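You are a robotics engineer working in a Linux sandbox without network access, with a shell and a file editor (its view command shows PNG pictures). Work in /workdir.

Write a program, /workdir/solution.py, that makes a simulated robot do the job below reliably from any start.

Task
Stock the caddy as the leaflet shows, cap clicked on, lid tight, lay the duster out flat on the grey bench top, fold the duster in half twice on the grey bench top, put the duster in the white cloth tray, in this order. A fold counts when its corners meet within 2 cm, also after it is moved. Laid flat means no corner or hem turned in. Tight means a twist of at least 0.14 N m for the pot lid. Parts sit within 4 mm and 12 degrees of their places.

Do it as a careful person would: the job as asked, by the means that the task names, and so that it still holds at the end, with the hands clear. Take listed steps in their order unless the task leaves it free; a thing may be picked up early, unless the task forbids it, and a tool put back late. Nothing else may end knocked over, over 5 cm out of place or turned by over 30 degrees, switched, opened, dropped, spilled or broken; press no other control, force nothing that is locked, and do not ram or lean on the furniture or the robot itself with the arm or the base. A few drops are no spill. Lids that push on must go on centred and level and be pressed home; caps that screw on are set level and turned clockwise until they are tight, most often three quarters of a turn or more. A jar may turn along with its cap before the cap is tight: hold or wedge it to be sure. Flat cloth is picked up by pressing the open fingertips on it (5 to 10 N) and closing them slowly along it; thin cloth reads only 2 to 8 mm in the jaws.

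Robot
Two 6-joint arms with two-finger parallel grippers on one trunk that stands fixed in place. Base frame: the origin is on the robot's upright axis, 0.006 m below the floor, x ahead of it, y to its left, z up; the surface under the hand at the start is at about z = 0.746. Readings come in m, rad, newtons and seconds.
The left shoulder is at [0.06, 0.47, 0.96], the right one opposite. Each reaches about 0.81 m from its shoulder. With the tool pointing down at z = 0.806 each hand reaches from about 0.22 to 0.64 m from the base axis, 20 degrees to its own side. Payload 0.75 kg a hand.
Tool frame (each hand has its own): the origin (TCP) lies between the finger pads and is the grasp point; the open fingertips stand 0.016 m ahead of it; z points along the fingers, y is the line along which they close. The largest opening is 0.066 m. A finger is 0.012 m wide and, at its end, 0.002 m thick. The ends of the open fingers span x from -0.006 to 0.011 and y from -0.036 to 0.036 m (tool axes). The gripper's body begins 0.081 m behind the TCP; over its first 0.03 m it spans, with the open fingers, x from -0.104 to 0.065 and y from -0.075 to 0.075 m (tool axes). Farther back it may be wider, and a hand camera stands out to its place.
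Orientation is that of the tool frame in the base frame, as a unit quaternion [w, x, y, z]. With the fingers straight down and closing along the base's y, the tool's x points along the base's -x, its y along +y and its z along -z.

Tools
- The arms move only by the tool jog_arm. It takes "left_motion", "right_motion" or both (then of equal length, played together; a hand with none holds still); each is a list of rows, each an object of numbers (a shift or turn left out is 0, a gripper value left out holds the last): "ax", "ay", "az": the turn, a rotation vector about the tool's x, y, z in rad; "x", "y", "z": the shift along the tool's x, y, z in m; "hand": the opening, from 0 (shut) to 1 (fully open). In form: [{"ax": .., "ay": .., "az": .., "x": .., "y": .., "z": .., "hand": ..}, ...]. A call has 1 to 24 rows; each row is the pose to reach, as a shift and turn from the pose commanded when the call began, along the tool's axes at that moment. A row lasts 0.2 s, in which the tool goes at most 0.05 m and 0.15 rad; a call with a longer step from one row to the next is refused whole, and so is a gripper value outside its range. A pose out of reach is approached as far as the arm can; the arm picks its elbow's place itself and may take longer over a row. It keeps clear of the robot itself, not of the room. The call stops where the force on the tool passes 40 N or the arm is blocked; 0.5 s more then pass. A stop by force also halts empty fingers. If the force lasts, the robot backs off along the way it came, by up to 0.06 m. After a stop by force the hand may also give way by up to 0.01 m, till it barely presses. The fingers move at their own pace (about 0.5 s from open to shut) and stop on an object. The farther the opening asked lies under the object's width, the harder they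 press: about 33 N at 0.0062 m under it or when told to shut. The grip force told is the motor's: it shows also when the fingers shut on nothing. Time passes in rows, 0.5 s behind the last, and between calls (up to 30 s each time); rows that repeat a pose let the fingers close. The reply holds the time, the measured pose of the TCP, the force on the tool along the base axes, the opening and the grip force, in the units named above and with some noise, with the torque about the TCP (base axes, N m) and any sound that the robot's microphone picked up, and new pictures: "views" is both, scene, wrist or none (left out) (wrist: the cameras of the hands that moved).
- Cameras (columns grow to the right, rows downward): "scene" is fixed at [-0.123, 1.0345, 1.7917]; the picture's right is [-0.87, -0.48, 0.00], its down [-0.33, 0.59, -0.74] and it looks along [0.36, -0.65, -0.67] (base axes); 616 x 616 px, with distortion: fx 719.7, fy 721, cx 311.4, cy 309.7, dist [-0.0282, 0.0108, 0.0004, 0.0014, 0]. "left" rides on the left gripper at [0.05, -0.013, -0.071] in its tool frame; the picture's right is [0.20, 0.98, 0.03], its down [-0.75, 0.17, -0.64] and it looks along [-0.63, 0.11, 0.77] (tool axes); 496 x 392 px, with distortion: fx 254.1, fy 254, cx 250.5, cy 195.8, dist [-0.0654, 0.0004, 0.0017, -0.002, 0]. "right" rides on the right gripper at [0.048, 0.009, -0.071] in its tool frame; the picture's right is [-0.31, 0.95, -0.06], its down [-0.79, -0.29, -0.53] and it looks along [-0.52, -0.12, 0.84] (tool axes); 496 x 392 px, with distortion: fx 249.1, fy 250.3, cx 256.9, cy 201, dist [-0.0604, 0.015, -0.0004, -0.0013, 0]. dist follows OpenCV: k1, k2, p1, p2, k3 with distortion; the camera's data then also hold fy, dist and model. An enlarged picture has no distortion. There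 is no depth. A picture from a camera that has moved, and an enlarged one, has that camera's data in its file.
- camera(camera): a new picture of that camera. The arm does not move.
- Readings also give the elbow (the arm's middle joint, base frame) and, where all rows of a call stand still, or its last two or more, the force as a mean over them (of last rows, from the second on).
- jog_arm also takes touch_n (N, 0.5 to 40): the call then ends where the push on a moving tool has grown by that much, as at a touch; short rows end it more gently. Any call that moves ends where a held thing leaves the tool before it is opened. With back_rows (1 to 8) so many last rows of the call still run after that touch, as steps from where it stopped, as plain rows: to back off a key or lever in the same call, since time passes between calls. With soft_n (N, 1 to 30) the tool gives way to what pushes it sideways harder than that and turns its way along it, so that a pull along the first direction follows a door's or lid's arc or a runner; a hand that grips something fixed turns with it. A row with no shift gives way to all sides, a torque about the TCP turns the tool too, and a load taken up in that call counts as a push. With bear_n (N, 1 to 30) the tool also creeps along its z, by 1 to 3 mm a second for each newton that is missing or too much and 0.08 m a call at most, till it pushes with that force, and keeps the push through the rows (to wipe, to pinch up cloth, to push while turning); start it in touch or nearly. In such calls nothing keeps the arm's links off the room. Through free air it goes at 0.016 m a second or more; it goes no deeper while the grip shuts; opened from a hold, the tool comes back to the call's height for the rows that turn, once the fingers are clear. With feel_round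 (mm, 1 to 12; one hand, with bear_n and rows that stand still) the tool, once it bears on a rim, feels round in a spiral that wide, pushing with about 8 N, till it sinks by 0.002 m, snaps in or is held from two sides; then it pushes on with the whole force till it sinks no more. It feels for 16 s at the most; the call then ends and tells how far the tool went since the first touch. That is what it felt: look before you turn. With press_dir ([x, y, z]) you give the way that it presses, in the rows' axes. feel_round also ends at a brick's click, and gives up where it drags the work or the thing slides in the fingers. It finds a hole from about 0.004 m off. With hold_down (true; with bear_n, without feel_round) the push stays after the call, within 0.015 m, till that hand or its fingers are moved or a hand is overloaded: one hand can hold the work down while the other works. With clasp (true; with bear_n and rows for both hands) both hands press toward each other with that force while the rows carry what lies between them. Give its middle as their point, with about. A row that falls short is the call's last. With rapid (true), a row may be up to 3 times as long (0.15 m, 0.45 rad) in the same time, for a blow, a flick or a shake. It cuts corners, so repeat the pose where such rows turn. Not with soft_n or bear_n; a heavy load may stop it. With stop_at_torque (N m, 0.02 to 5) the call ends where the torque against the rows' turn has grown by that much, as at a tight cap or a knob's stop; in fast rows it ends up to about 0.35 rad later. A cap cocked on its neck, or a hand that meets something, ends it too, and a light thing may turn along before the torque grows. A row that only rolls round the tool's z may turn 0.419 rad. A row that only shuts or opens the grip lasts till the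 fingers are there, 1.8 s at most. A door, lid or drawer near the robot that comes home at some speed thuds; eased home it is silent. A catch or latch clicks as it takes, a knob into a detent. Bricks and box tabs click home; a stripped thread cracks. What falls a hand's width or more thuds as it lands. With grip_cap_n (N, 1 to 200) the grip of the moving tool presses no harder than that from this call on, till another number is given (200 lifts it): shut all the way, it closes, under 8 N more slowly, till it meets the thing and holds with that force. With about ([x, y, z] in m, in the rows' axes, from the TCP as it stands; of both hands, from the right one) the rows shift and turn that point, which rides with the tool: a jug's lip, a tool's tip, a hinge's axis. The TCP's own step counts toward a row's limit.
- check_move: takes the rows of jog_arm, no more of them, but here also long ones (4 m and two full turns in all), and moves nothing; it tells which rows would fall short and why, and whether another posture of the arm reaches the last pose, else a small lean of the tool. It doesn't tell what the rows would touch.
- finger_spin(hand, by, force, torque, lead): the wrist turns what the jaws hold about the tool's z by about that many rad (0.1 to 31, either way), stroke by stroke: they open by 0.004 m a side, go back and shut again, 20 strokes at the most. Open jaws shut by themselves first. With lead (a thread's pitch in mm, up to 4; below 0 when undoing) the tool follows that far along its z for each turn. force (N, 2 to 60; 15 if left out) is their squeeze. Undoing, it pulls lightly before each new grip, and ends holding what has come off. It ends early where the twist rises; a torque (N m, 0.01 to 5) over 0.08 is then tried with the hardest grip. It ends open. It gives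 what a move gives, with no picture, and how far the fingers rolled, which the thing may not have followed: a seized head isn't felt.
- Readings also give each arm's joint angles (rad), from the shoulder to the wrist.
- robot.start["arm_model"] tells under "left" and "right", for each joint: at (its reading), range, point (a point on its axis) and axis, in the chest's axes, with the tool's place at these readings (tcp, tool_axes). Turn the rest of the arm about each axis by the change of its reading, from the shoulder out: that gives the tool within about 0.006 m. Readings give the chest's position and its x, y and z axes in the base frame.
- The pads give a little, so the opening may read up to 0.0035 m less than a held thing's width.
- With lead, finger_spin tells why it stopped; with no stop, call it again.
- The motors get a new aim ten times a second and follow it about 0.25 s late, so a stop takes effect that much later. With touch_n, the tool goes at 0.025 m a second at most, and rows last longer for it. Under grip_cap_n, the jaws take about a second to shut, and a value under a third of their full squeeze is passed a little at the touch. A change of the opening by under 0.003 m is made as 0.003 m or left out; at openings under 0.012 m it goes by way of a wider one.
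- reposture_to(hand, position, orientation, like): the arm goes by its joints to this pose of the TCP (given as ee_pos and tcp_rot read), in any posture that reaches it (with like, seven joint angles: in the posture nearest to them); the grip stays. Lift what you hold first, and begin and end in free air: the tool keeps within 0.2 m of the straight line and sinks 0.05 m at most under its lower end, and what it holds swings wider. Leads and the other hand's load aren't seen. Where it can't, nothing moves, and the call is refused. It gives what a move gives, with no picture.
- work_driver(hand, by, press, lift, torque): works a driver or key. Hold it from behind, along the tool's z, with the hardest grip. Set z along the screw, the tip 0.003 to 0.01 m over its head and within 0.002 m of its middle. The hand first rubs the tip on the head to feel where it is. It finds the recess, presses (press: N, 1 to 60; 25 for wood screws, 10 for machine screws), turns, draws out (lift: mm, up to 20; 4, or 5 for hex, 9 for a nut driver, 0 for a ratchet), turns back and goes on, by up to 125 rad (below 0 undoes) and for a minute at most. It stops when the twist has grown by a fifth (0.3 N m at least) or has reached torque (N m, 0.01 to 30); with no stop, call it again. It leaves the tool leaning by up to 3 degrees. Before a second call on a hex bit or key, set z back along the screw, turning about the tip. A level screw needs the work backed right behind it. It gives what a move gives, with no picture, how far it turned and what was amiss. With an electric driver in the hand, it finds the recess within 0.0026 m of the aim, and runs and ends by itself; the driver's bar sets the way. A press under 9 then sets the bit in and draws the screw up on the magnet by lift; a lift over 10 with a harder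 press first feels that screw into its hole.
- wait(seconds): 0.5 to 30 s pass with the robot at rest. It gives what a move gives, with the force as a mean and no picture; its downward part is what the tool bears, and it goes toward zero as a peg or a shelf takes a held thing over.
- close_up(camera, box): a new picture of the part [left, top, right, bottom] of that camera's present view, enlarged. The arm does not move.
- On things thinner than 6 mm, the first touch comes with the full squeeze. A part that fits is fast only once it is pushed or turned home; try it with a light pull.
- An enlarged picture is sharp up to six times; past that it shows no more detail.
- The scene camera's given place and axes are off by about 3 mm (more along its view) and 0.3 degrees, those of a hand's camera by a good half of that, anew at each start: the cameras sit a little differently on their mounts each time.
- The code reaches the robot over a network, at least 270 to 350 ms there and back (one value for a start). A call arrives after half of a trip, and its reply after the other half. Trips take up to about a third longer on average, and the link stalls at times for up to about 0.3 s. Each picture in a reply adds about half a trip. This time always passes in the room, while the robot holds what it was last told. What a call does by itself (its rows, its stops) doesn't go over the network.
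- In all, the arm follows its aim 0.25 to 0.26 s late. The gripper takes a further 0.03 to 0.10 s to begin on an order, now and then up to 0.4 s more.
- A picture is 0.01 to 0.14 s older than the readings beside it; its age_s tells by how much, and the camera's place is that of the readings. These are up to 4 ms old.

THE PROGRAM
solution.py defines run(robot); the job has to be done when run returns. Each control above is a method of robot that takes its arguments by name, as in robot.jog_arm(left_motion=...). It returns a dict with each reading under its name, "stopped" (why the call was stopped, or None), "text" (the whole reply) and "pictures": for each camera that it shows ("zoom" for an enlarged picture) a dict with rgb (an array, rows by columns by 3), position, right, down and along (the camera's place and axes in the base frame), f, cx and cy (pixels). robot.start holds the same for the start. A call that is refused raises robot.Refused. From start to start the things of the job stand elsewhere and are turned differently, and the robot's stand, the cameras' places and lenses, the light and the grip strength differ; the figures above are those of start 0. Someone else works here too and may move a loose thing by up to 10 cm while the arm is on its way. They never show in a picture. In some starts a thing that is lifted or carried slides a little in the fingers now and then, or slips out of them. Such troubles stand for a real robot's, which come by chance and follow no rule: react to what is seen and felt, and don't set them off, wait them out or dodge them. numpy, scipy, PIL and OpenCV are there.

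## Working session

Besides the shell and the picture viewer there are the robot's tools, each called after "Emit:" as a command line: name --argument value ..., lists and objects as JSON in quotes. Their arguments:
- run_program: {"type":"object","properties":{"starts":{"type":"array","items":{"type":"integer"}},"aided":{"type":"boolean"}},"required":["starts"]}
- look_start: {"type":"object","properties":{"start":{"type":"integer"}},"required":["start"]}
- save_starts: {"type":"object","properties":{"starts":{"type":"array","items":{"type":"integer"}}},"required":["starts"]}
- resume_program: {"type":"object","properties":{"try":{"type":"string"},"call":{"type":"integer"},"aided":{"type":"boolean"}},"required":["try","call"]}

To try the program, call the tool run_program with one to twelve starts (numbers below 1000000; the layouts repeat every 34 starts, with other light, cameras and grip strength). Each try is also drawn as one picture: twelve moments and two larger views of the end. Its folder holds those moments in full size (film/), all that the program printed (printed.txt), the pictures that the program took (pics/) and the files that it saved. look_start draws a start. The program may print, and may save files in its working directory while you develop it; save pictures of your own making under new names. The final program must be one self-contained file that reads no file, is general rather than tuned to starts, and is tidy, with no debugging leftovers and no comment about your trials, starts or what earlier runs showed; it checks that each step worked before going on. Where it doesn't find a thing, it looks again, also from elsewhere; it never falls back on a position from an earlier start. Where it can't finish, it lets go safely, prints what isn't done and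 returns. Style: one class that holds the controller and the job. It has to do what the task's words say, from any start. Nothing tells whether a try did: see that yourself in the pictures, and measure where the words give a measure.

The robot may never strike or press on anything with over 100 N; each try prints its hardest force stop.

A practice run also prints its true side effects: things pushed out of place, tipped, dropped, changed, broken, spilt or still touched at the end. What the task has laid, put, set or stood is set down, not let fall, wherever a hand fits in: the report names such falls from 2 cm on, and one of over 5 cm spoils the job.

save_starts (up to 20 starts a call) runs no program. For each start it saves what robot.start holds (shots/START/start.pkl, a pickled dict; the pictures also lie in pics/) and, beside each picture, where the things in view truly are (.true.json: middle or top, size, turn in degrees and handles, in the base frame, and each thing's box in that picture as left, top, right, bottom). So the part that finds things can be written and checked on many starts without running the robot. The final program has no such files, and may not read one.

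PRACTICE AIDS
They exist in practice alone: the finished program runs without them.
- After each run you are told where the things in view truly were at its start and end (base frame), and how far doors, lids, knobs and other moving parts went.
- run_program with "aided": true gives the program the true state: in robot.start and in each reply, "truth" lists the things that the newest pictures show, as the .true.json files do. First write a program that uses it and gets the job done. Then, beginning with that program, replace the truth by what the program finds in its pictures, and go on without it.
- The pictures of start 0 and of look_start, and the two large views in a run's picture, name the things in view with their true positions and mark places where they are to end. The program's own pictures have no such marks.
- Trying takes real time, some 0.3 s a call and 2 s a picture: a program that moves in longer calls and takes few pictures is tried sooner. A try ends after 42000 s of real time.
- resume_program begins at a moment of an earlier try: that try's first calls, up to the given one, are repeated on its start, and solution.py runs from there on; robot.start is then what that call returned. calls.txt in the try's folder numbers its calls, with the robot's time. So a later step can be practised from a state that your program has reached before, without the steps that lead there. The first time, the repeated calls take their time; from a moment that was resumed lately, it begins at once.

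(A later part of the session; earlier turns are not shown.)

```bash
cd /workdir && cat dev/harness.py dev/util.py tmp/s0.py tmp/x4.py; cat tmp/last.sh
```

```text
import pickle, time, os, traceback
np.set_printoptions(suppress=True, linewidth=220, precision=2)
TRUE = dict(caddy='care caddy', can='spray can', pot='grease pot', oil='oil bottle', brush='wire brush', rod='brass rod', stone='polishing stone', cap='can cap', lid='pot lid', duster='duster', tray='white cloth tray', rest='tool rest', bench='grey bench top', leaflet='leaflet')
class Dev(Job):
    def __init__(self, robot, state=None):
        self.log = []; self.n = 0; self.truth = {t['name']: t for t in robot.start.get('truth', [])}; self.t0 = time.time()
        if state is None: Job.__init__(self, robot)
        else:
            self.__dict__.update(pickle.load(open(state, 'rb'))); self.robot = robot; self.now.update(robot.start); self.__dict__.setdefault('sag', {h: GRAVITY_LAG for h in HANDS})
    def call(self, control, **k):
        t = time.time(); aim = {h: self.aim[h].copy() for h in HANDS}
        r = Job.call(self, control, **k); self.n += 1
        self.truth.update({t['name']: t for t in r.get('truth', [])})
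        e = dict(n=self.n, control=control, args=k, reply={a: b for a, b in r.items() if a != 'pictures'}, real=time.time() - t, aim=aim, tool={h: self.tool(h) for h in HANDS}, q=dict(self.q))
        if 'camera' in k: e['frame'] = self.camera_frame(k['camera']); e['grey'] = self.grey[k['camera']]
        self.log.append(e)
        extra = [l for l in r['text'].split('\n') if not l.startswith(('time', 'left_', 'right_', 'chest', 'left joints', 'right joints')) and 'of its own' not in l and l.strip() not in ('', 'taken')]
        if extra or r['stopped']: self.note('   >>', control, r['stopped'], '|', ' / '.join(extra))
        return r
    def note(self, *a):
        with open('notes.txt', 'a') as f: print(f"[{self.n} {self.now.get('time')}]", *[round(float(x), 4) if isinstance(x, (float, np.floating)) else x for x in a], file=f)
    def mark(self, name):
        d = {k: v for k, v in self.__dict__.items() if k not in ('robot', 'log', 't0')}; d['now'] = {k: v for k, v in self.now.items() if k != 'pictures'}
        pickle.dump(d, open(f'state_{self.n}_{name}.pkl', 'wb')); self.note('MARK', name, 'real', round(time.time() - self.t0), 'cpu', round(time.process_time()))
    def true(self, name):
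        t = self.truth.get(TRUE[name]) or self.truth.get('cloth tray' if name == 'tray' else '')
        return t
    def adopt_truth(self, names=('can','pot','oil','cap','lid','tray','rest','leaflet')):
        c = self.true('caddy'); self.off = self.place['caddy'][:3, 3] - (np.array(c['centre']) - [0, 0, .015])
        for n in names:
            t = self.truth.get('cloth tray') if n == 'tray' else self.true(n)
            if t is None: continue
            p = np.array(t['centre']) + self.off; p[2] = self.level; R = about_z(np.radians(t.get('yaw', 0)))
            if n == 'leaflet': p = p - R @ [0, .085, 0]
            self.place[n] = pose(R, p)
    def to_true(self):
        c = self.caddy0; return pose(about_z(np.radians(c[0]['yaw'])), np.array(c[0]['centre']) - [0, 0, .015]) @ inverse(c[1])
    def miss(self, name, frame):
        if not hasattr(self, 'caddy0'): self.caddy0 = (self.true('caddy'), self.place['caddy'])
        t = self.truth.get('cloth tray') if name == 'tray' else self.true(name)
        if not t or not self.caddy0[0]: return ''
        c = np.array(t['centre']); mine = carry(self.to_true(), self.extent(name, frame).mean(0))
        return 'vs truth', ((mine - c) * 1000).round(1).tolist(), t.get('yaw'), t.get('tilt')
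    def draw(self, view, outline, frame, tag):
        im = (view['image'] * 150).clip(0, 255).astype(np.uint8)[..., ::-1].copy()
        for o, f in zip(*((outline, frame) if isinstance(outline, list) else ([outline], [frame]))):
            for e in o(carry(inverse(f), view['eye'])):
                for p in project(view, carry(f, e[0])): cv2.circle(im, tuple(int(v) for v in np.clip(p, -9, 9999) + .5), 1, (255, 0, 255), -1)
        cv2.imwrite(f'fit_{self.n:03d}_{len(os.listdir(".")):03d}_{tag}.jpg', im)
    def done(self): pickle.dump(self.log, open('log.pkl', 'wb'))
def run(robot):
    job = Dev(robot, globals().get('STATE'))
    try: experiment(job)
    except Exception: job.note(traceback.format_exc()); print(traceback.format_exc()[-600:])
    finally: job.done()
import sys,glob,json,pickle;sys.path[:0]=['/workdir/dev','/workdir/tmp']
from lib import *
from mont import mont
def views(run):
    """call number -> (view loader, log entry)"""
    run=glob.glob(f'/workdir/runs/{run}*')[0];log=pickle.load(open(run+'/log.pkl','rb'))
    fs=sorted(glob.glob(run+'/pics/*.png'),key=lambda f:int(f.split('/')[-1].split('_')[0]));ls=[l for l in log if l['control'] in('camera','close_up')]
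    fs=fs[len(fs)-len(ls):]
    return {l['n']:(f,l) for f,l in zip(fs,ls)}
def load(e):
    f,l=e;p=json.load(open(f[:-3]+'json'));p['rgb']=cv2.imread(f)[...,::-1];return make_view(p,l['frame'],l['grey'])
def state(run,name=''):
    f=sorted(glob.glob(f'/workdir/runs/{run}*/state_*{name}.pkl'),key=lambda f:int(f.split('state_')[1].split('_')[0]))[-1]
    j=Dev.__new__(Dev);j.__dict__.update(pickle.load(open(f,'rb')));j.note=print;return j
def bgr(im): return (im*150).clip(0,255).astype(np.uint8)[...,::-1].copy()
def topdown(v,c,half=.25,cell=.001): return bgr(sample(v['image'],project(v,level_grid(np.array(c),half,cell)[::-1,::-1].transpose(1,0,2))))
def setup(j):
    c=(j.tool('left')[:3,3]+j.tool('right')[:3,3])/2; c=np.array([c[0]+.15,c[1],j.level])
    for cam in j.wide: j.balance(cam,c)
    j.find_caddy(); j.survey(['leaflet','tray','rest','can','oil','pot','cap','lid'])
    j.adopt_truth([n for n in ['leaflet','tray','rest','can','oil','pot','cap','lid'] if n not in j.place])
    h='right';j.calibrate(h)
    for n,d,yaws in (('tray',.36,(0,)),('rest',.3,(0,1.2))):
        if n not in j.place: continue
        p=j.place[n][:3,3]
        for yw in yaws:
            j.travel(h,np.clip(j.posture(h,j.viewing_pose(h,p,pointing_down(bearing(p-SHOULDER[h])+yw,.1 if n=='tray' else .0),d)),JOINT_LOW,JOINT_HIGH));j.confirm(n,h,j.place[n],.04 if n=='tray' else .06)
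    j.travel(h,j.resting_posture(h,away_from=j.caddy_corners()));j.calibrate('left')
    j.mark('cal')
def pick(j,h,n,leans=(0,.2,.35,.5,.65,.8,.95)):
    for k in range(2):
        o=[x for x in (j.best_hold(h,n,l) for l in leans) if x];seat=j.hole({'cap':'can','lid':'pot'}.get(n,n),{'cap':.084,'lid':.048}.get(n,.004))
        o=[(e+b[0],T) for e,T in o for b in [j.best_placing(h,(n,inverse(T)@j.place[n]),seat,('caddy',{'cap':'can','lid':'pot'}.get(n)))] if b]
        e,T=max(o,key=lambda x:x[0]);w=2*RADIUS[n]+.016;up=HEIGHT[n]-GRIP_AT[n]+.035
        if k==0: j.travel(h,j.posture(h,shifted(T,up*UP)),w);s,F=j.confirm(n,h,j.place[n],.008);j.place[n]=F if s>.3 else j.place[n]
    j.slide(h,shifted(T,up*UP));j.slide(h,T,.015);j.settle(h,T,PADS,.001,3);j.note('before grip',(j.tool(h)-T)[:3,3]*1000,'lean',np.arccos(-T[2,2]))
    j.set_jaws(h,0);j.note('gripped',j.width(h),(j.tool(h)-T)[:3,3]*1000)
    g=inverse(j.tool(h))@j.place.pop(n);g[1,3]-=carry(g,GRIP_AT[n]*UP)[1];j.held[h]=(n,g);j.slide(h,shifted(T,.07*UP));return seat
def measure(j,h,around):
    n,g=j.held[h];F=j.tool(h)@g;pts=np.vstack([j.extent(n,F,.008),around+box_corners((.07,.07,0))])
    V=[j.look(h,pts),j.look('scene',pts)];F=j.tool(h)@g
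    Cs=[fit_pose([v],caddy_outline,j.place['caddy'],[0,0,.03,.004,.004,0],(.004,.002,.001)) for v in V]
    for v,C in zip(V,Cs): j.note('  caddy in view',C[1],(carry(C[0]@inverse(j.place['caddy']),around)-around)*1000)
    for vs in ([V[0]],[V[1]],V):
        G,sh,_=fit_pose(vs,outline_of(n),F,[.03,.03,0,.002,.002,.002],(.003,.002,.001),GRIP_AT[n]*UP);j.note('  fit',sh,(G-F)[:3,3]*1000,np.degrees(G[:2,2]),np.degrees(F[:2,2]))
    for v,C in zip(V,Cs): j.draw(v,[outline_of(n),caddy_outline],[G,C[0]],'held_'+n)
    j.note(j.miss(n,G));j.held[h]=(n,inverse(j.tool(h))@G);j.place['caddy']=Cs[1][0] if Cs[1][1][0]>.15 else j.place['caddy']
def foot(j,h): return carry(j.tool(h),j.held[h][1][:3,3])
def setup(j):
    c=(j.tool('left')[:3,3]+j.tool('right')[:3,3])/2; c=np.array([c[0]+.15,c[1],j.level])
    for cam in j.wide: j.balance(cam,c)
    j.find_caddy(); j.survey(['leaflet','tray','rest','can','oil','pot','cap','lid'])
    j.adopt_truth([n for n in ['leaflet','tray','rest','can','oil','pot','cap','lid'] if n not in j.place])
    h='right';j.calibrate(h)
    for n,d,yaws in (('tray',.36,(0,)),('rest',.3,(0,1.2))):
        if n not in j.place: continue
        p=j.place[n][:3,3]
        for yw in yaws:
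            j.travel(h,np.clip(j.posture(h,j.viewing_pose(h,p,pointing_down(bearing(p-SHOULDER[h])+yw,.1 if n=='tray' else .0),d)),JOINT_LOW,JOINT_HIGH));j.confirm(n,h,j.place[n],.04 if n=='tray' else .06)
    j.travel(h,j.resting_posture(h,away_from=j.caddy_corners()));j.calibrate('left')
    j.mark('cal')
def pick(j,h,n,leans=(0,.2,.35,.5,.65,.8,.95)):
    for k in range(2):
        o=[x for x in (j.best_hold(h,n,l) for l in leans) if x];seat=j.hole({'cap':'can','lid':'pot'}.get(n,n),{'cap':.084,'lid':.048}.get(n,.004))
        o=[(e+b[0],T) for e,T in o for b in [j.best_placing(h,(n,inverse(T)@j.place[n]),seat,('caddy',{'cap':'can','lid':'pot'}.get(n)))] if b]
        e,T=max(o,key=lambda x:x[0]);w=2*RADIUS[n]+.016;up=HEIGHT[n]-GRIP_AT[n]+.035
        if k==0: j.travel(h,j.posture(h,shifted(T,up*UP)),w);s,F=j.confirm(n,h,j.place[n],.008);j.place[n]=F if s>.3 else j.place[n]
    j.slide(h,shifted(T,up*UP));j.slide(h,T,.015);j.settle(h,T,PADS,.001,3);j.note('before grip',(j.tool(h)-T)[:3,3]*1000,'lean',np.arccos(-T[2,2]))
    j.set_jaws(h,0);j.note('gripped',j.width(h),(j.tool(h)-T)[:3,3]*1000)
    g=inverse(j.tool(h))@j.place.pop(n);g[1,3]-=carry(g,GRIP_AT[n]*UP)[1];j.held[h]=(n,g);j.slide(h,shifted(T,.07*UP));return seat
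def measure(j,h,around):
    n,g=j.held[h];F=j.tool(h)@g;pts=np.vstack([j.extent(n,F,.008),around+box_corners((.07,.07,0))])
    V=[j.look(h,pts),j.look('scene',pts)];F=j.tool(h)@g
    Cs=[fit_pose([v],caddy_outline,j.place['caddy'],[0,0,.03,.004,.004,0],(.004,.002,.001)) for v in V]
    for v,C in zip(V,Cs): j.note('  caddy in view',C[1],(carry(C[0]@inverse(j.place['caddy']),around)-around)*1000)
    for vs in ([V[0]],[V[1]],V):
        G,sh,_=fit_pose(vs,outline_of(n),F,[.03,.03,0,.002,.002,.002],(.003,.002,.001),GRIP_AT[n]*UP);j.note('  fit',sh,(G-F)[:3,3]*1000,np.degrees(G[:2,2]),np.degrees(F[:2,2]))
    for v,C in zip(V,Cs): j.draw(v,[outline_of(n),caddy_outline],[G,C[0]],'held_'+n)
    j.note(j.miss(n,G));j.held[h]=(n,inverse(j.tool(h))@G);j.place['caddy']=Cs[1][0] if Cs[1][1][0]>.15 else j.place['caddy']
def foot(j,h): return carry(j.tool(h),j.held[h][1][:3,3])
def experiment(j):
    setup(j);h='left'
    for n in ('can','oil','pot'):
        seat=pick(j,h,n);top=seat+.026*UP
        T=j.best_placing(h,j.held[h],seat,('caddy',))[1];j.travel(h,j.posture(h,shifted(T,.075*UP)));j.slide(h,shifted(T,.038*UP),.012)
        measure(j,h,top);seat=j.hole(n);top=seat+.026*UP;T=j.best_placing(h,j.held[h],seat,('caddy',))[1]
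        j.slide(h,shifted(T,.029*UP),.005);j.note('over',(foot(j,h)-top)*1000);j.settle(h,shifted(T,.029*UP),j.held[h][1][:3,3],.0007,3);j.note('settled',(foot(j,h)-top)*1000)
        j.play({h:j.lead(h,[j.posture(h,shifted(T,z*UP)) for z in (.027,.025,.023,.021)])});j.note('down',(foot(j,h)-top)*1000,j.force(h))
        d=[float(x) for x in -j.tool(h)[2,:3]]
        if foot(j,h)[2]>top[2]-.002:
            j.play({h:[j.aim[h]]*3},bear_n=8,feel_round=4,press_dir=d);j.note('felt',(foot(j,h)-top)*1000,j.force(h));measure(j,h,top)
        j.play({h:[j.aim[h]]*14},bear_n=6,press_dir=d);j.note('borne',(foot(j,h)-top)*1000,j.force(h));measure(j,h,top)
        j.set_jaws(h,2*RADIUS[n]+.01);j.place[n]=pose(np.eye(3),j.hole(n));j.held[h]=None;j.slide(h,shifted(j.tool(h),.075*UP));j.look('scene',j.caddy_corners(margin=.03));j.note('END',n,j.miss(n,j.place[n]),j.true(n).get('foot_top_z'),j.true('caddy'))
    j.mark('row')
#!/bin/bash
# usage: last.sh COLS SIZE N [run]
d=${4:-$(ls -d /workdir/runs/* | tail -1)}; echo $d; cut -c1-260 $d/notes.txt | grep -v '] calib '
python3 /workdir/tmp/mont.py /workdir/tmp/a.png $1 $2 $(ls $d/pics/*.png | sort -V | tail -$3)
```

```bash
cd /workdir && cat tmp/c0.py; cat tmp/x3.py | tail -30; cat tmp/mont.py; ls runs/015_start1/ | tr '\n' ' '
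```

```text
def setup(j):
    c=(j.tool('left')[:3,3]+j.tool('right')[:3,3])/2; c=np.array([c[0]+.15,c[1],j.level])
    for cam in j.wide: j.balance(cam,c)
    j.find_caddy(); j.adopt_truth()
    for h in ('right','left'):
        j.calibrate(h); j.adopt_truth()
        if h=='right': j.travel(h,j.resting_posture(h,away_from=j.caddy_corners()))
    j.mark('cal')
def tips(j,h): return carry(j.tool(h),TIPS)
def both(j,goals,step=.025,widths=None,**o):
    """goals: hand -> (R, tips)"""
    n=max(max(length(p-tips(j,h))/step,length(turn_vector(j.tool(h)[:3,:3].T@R))/.12) for h,(R,p) in goals.items())
    P={h:[between(pose(j.tool(h)[:3,:3],tips(j,h)),pose(R,p),s) for s in j.eased(n)] for h,(R,p) in goals.items()}
    return j.follow({h:[j.posture(h,j.within_reach(h,T[:3,:3],T[:3,3])) for T in P[h]] for h in P},widths,**o)
def snap(j,tag,c=None,r=.25,hh=.05):
    c=np.array(j.true('duster')['centre']) if c is None else c;c[2]=j.level
    j.look('scene',c+box_corners((2*r*.8,2*r*.8,hh)));d=j.true('duster')
    j.note(tag,((np.array(d['own_corners'])+j.off-[0,0,j.level])*1000).round().astype(int).tolist(),d.get('lies_open'),round(d['top_z']+j.off[2]-j.level,3),[j.width(h) for h in HANDS],round(time.time()-j.t0),{k:v for k,v in d.items() if k not in('name','centre','corners','own_corners','top_z','lies_open','box')})
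    return np.array(d['own_corners'])+j.off
def pinch(j,G,w=.04,f=5):
    G={h:(j.within_reach(h,R,p,True)[:3,:3],p) for h,(R,p) in G.items()}
    j.follow({h:j.route(h,j.posture(h,j.within_reach(h,R,p+.09*UP))) for h,(R,p) in G.items()},{h:w for h in G})
    both(j,{h:(R,p+.004*UP) for h,(R,p) in G.items()})
    j.play({h:[j.aim[h]]*14 for h in G},{h:np.r_[[w]*5,np.linspace(w,0,9)] for h in G},bear_n=f)
    j.play({h:[j.aim[h]] for h in G},{h:0 for h in G})
    for h in G: j.note('pinched',h,j.width(h),j.force(h),(tips(j,h)-G[h][1])*1000,'lean',np.degrees(np.arccos(-G[h][0][2,2])))
def park(j): j.follow({h:j.route(h,j.resting_posture(h,level_grid(np.array([.45,-.05,j.level]),.2,.05).reshape(-1,3))) for h in HANDS})
def L(j,p,z=0): return np.array([p[0],p[1],j.level+z])
def hold(j,x,z,d,step=.025,yaw=.7,y=-.05,**o): both(j,{h:(pointing_down(yaw*SENSE[h]),L(j,[x,y-SENSE[h]*d/2],z)) for h in HANDS},step,**o)
def span(j): return length(tips(j,'left')-tips(j,'right'))
def stretch(j,x,z,d0,yaw=.7):
    for d in np.arange(d0,.4,.012):
        hold(j,x,z,d,yaw=yaw);j.note('stretch',d,span(j),j.force('left'),j.force('right'))
        if span(j)<d-.007:break
    return span(j)
def press(j,G,W,depth=.005):
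    G={h:(j.within_reach(h,R,p-.01*UP,True)[:3,:3],p) for h,(R,p) in G.items()}
    j.follow({h:j.route(h,j.posture(h,j.within_reach(h,R,p+.06*UP))) for h,(R,p) in G.items()},W)
    both(j,{h:(R,p+.014*UP) for h,(R,p) in G.items()})
    j.play({h:j.lead(h,[j.posture(h,pose(R,p+z*UP-R@TIPS)) for z in (.008,.002,-depth)]) for h,(R,p) in G.items()})
    for h in G: j.note('pressed',h,j.force(h),(tips(j,h)-G[h][1])*1000,'lean',np.degrees(np.arccos(-G[h][0][2,2])))
    return G
def jaws(j,W,rate=.006):
    n=int(max(abs(w-j.width(h)) for h,w in W.items())/rate)+1
    j.play({h:[j.aim[h]]*n for h in W},{h:np.linspace(j.width(h),w,n+1)[1:] for h,w in W.items()});j.note('jaws',[j.width(h) for h in W],round(time.time()-j.t0))
def resync(j):
    j.call('wait',seconds=.5)
    for h in HANDS: j.lose_aim(h)
def jaw_rot(h,p,d):
    a=bearing(d)+np.pi/2;r=bearing(p-SHOULDER[h]);return pointing_down(r+wrap(2*(a-r))/2)
def sweep(j,G,out,w0,w1,z,n=8):
    W=np.linspace(w0,w1,n+1)[1:]
    j.play({h:j.lead(h,[j.posture(h,pose(R,p+out[h]*w/2+z*UP-R@TIPS)) for w in W]) for h,(R,p) in G.items()},{h:W for h in G})
def nip(j,P,out,w=.035,depth=.004):
    G=press(j,{h:(jaw_rot(h,p,out[h]),p+out[h]*w/2) for h,p in P.items()},{h:w for h in P},depth);G={h:(G[h][0],P[h]) for h in P}
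    W=np.linspace(w,0,9)[1:]
    j.play({h:[backward(h,shifted(forward(h,j.aim[h]),out[h]*(v-w)/2)) for v in W] for h in P},{h:W for h in P})
    j.play({h:[j.aim[h]] for h in P},{h:0 for h in P})
    for h in P: j.note('nip',h,j.width(h),(tips(j,h)-P[h])*1000);j.look(h,tips(j,h)+box_corners((.08,.08,.02)))
    return G
def arc(j,G,E,height,n=16):
    S=j.eased(n);A=S*np.pi;P={}
    for h,(R,p) in G.items():
        P[h]=[]
        for a in A:
            T=between(pose(R,p),pose(*E[h]),(1-np.cos(a))/4+a/np.pi/2);P[h].append(j.posture(h,j.within_reach(h,T[:3,:3],T[:3,3]+height*np.sin(a)*UP)))
    j.follow(P)
def letgo(j,E,out,w=.03):
    for h in E: j.look(h,tips(j,h)+box_corners((.08,.08,.02)));j.note('at',(tips(j,h)-E[h][1])*1000,j.width(h))
    sweep(j,E,out,0,w,0,4);both(j,{h:(R,p+out[h]*.04+.008*UP) for h,(R,p) in E.items()},.01);both(j,{h:(R,p+out[h]*.04+.08*UP) for h,(R,p) in E.items()})
def grab(j,G,w=.045,f=5):
    todo=dict(G);done={}
    for k in range(3):
        g=press(j,todo,{h:w for h in todo},.002)
        j.play({h:[j.aim[h]]*9 for h in g},{h:np.r_[w,w,np.linspace(w,0,7)] for h in g},bear_n=f)
        j.play({h:[j.aim[h]] for h in g},{h:0 for h in g})
        for h in g:
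            j.note('grab',h,j.width(h),j.force(h),(tips(j,h)-g[h][1])*1000);j.look(h,tips(j,h)+box_corners((.1,.1,.02)));done[h]=g[h]
            if j.width(h)>.0008: del todo[h]
        if not todo: break
        j.play({h:[j.aim[h]] for h in todo},{h:w for h in todo});w=min(.066,w+.01);f+=2
    return done
def drape(j,G,d,drop,extra=.03,tilt=0.):
    """lift, go against d by drop, come down along d"""
    both(j,{h:(R,p+(drop+.02)*UP) for h,(R,p) in G.items()},.02);snap(j,'hang',hh=.2)
    both(j,{h:(R,p+(drop+.0)*UP-d*(drop+extra)*.6) for h,(R,p) in G.items()},.02)
    E={h:(turn(np.cross(UP,d)*tilt)@R,p+.006*UP+d*(drop+extra)*.4) for h,(R,p) in G.items()}
    both(j,{h:(R,p-d*extra*.7+.01*UP) for h,(R,p) in E.items()},.015);both(j,E,.01)
    for h in E: j.look(h,tips(j,h)+box_corners((.1,.1,.02)))
    sweep(j,E,{h:d for h in E},0,.02,0,3);both(j,{h:(R,p+d*.02+.07*UP) for h,(R,p) in E.items()},.015)
    return E
    for k in range(3):
        g=press(j,todo,{h:w for h in todo},.002)
        j.play({h:[j.aim[h]]*9 for h in g},{h:np.r_[w,w,np.linspace(w,0,7)] for h in g},bear_n=f)
        j.play({h:[j.aim[h]] for h in g},{h:0 for h in g})
        for h in g:
            j.note('grab',h,j.width(h),j.force(h),(tips(j,h)-g[h][1])*1000);j.look(h,tips(j,h)+box_corners((.1,.1,.02)));done[h]=g[h]
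            if j.width(h)>.0008: del todo[h]
        if not todo: break
        j.play({h:[j.aim[h]] for h in todo},{h:w for h in todo});w=min(.066,w+.01);f+=2
    return done
def drape(j,G,d,drop,extra=.03,tilt=0.):
    """lift, go against d by drop, come down along d"""
    both(j,{h:(R,p+(drop+.02)*UP) for h,(R,p) in G.items()},.02);snap(j,'hang',hh=.2)
    both(j,{h:(R,p+(drop+.0)*UP-d*(drop+extra)*.6) for h,(R,p) in G.items()},.02)
    E={h:(turn(np.cross(UP,d)*tilt)@R,p+.006*UP+d*(drop+extra)*.4) for h,(R,p) in G.items()}
    both(j,{h:(R,p-d*extra*.7+.01*UP) for h,(R,p) in E.items()},.015);both(j,E,.01)
    for h in E: j.look(h,tips(j,h)+box_corners((.1,.1,.02)))
    sweep(j,E,{h:d for h in E},0,.02,0,3);both(j,{h:(R,p+d*.02+.07*UP) for h,(R,p) in E.items()},.015)
    return E
STATE='/workdir/runs/013_start8/state_88_fold1.pkl'
def experiment(j):
    j.n=150;resync(j);C=np.array([L(j,c) for c in snap(j,'start')]);u=unit(C[2]+C[3]-C[0]-C[1]);v=np.cross(UP,u)
    P={'left':(C[0]+C[3])/2-.025*v,'right':(C[1]+C[2])/2+.025*v}
    G=grab(j,{h:(jaw_rot(h,p,u),p) for h,p in P.items()},.04)
    E=drape(j,G,-u,.135);park(j)
    D=snap(j,'fold1');j.mark('fold1')
    p=L(j,D.mean(0)-.066*u);h='right'
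    G=grab(j,{h:(jaw_rot(h,p,v),p)},.06)
    E=drape(j,G,-v,.18);park(j)
    D=snap(j,'fold2',r=.17);j.mark('fold2')
import sys,cv2,numpy as np
def mont(files,out,cols=3,size=None,label=True):
    ims=[]
    for f in files:
        im=cv2.imread(f) if isinstance(f,str) else f
        if size: 
            s=size/max(im.shape[:2]); im=cv2.resize(im,None,fx=s,fy=s,interpolation=cv2.INTER_AREA if s<1 else cv2.INTER_CUBIC)
        else: im=im.copy()
        if label and isinstance(f,str): cv2.putText(im,f.split('/')[-1][:-4],(3,14),0,0.45,(0,255,255),1)
        ims.append(im)
    H=max(i.shape[0] for i in ims);W=max(i.shape[1] for i in ims)
    cols=min(cols,len(ims))
    rows=(len(ims)+cols-1)//cols
    o=np.zeros((rows*H,cols*W,3),np.uint8)
    for k,im in enumerate(ims): o[k//cols*H:k//cols*H+im.shape[0],k%cols*W:k%cols*W+im.shape[1]]=im
    cv2.imwrite(out,o)
if __name__=='__main__':
    mont(sys.argv[4:],sys.argv[1],int(sys.argv[2]),int(sys.argv[3]) or None)
calls.txt film film.png fit_006_005_leaflet.jpg fit_007_006_tray.jpg fit_008_007_tray.jpg fit_009_008_tray.jpg fit_010_009_rest.jpg fit_011_010_can.jpg fit_012_011_can.jpg fit_013_012_can.jpg fit_014_013_can.jpg fit_015_014_oil.jpg fit_016_015_pot.jpg fit_017_016_cap.jpg fit_018_017_lid.jpg fit_035_018_tray.jpg fit_037_019_rest.jpg fit_039_020_rest.jpg fit_065_022_held_can.jpg fit_065_023_held_can.jpg fit_073_024_held_can.jpg fit_073_025_held_can.jpg fit_078_026_oil.jpg fit_089_027_held_oil.jpg fit_089_028_held_oil.jpg fit_097_029_held_oil.jpg fit_097_030_held_oil.jpg fit_102_031_pot.jpg fit_111_032_held_pot.jpg fit_111_033_held_pot.jpg fit_119_034_held_pot.jpg fit_119_035_held_pot.jpg log.pkl notes.txt pics printed.txt solution.py state_122_row.pkl state_54_cal.pkl 
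```

View /workdir/start0/pics/000_scene.png

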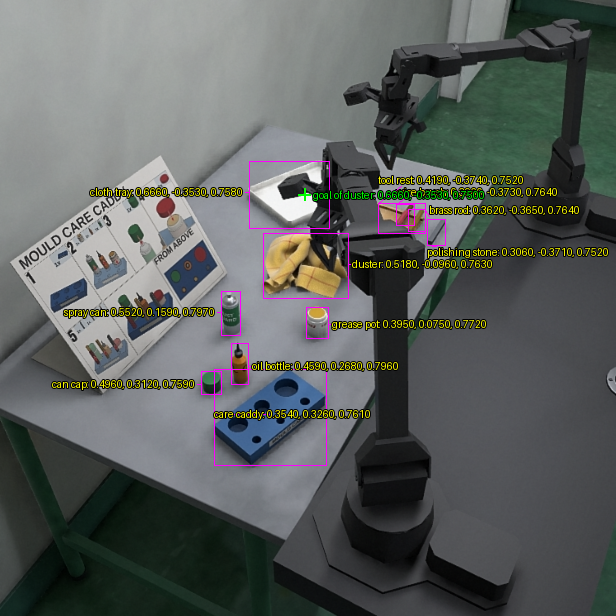

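```bash
cd /workdir && python3 tmp/mont.py tmp/a.png 3 496 runs/015_start1/fit_03[579]*.jpg $(ls runs/015_start3/fit_*tray.jpg | tail -1) $(ls runs/015_start3/fit_*rest.jpg | tail -2) $(ls runs/015_start18/fit_*tray.jpg | tail -1) $(ls runs/015_start18/fit_*rest.jpg | tail -2); python3 tmp/mont.py tmp/b.png 4 380 runs/015_start1/fit_*held*.jpg
```

```text
(no output)
```

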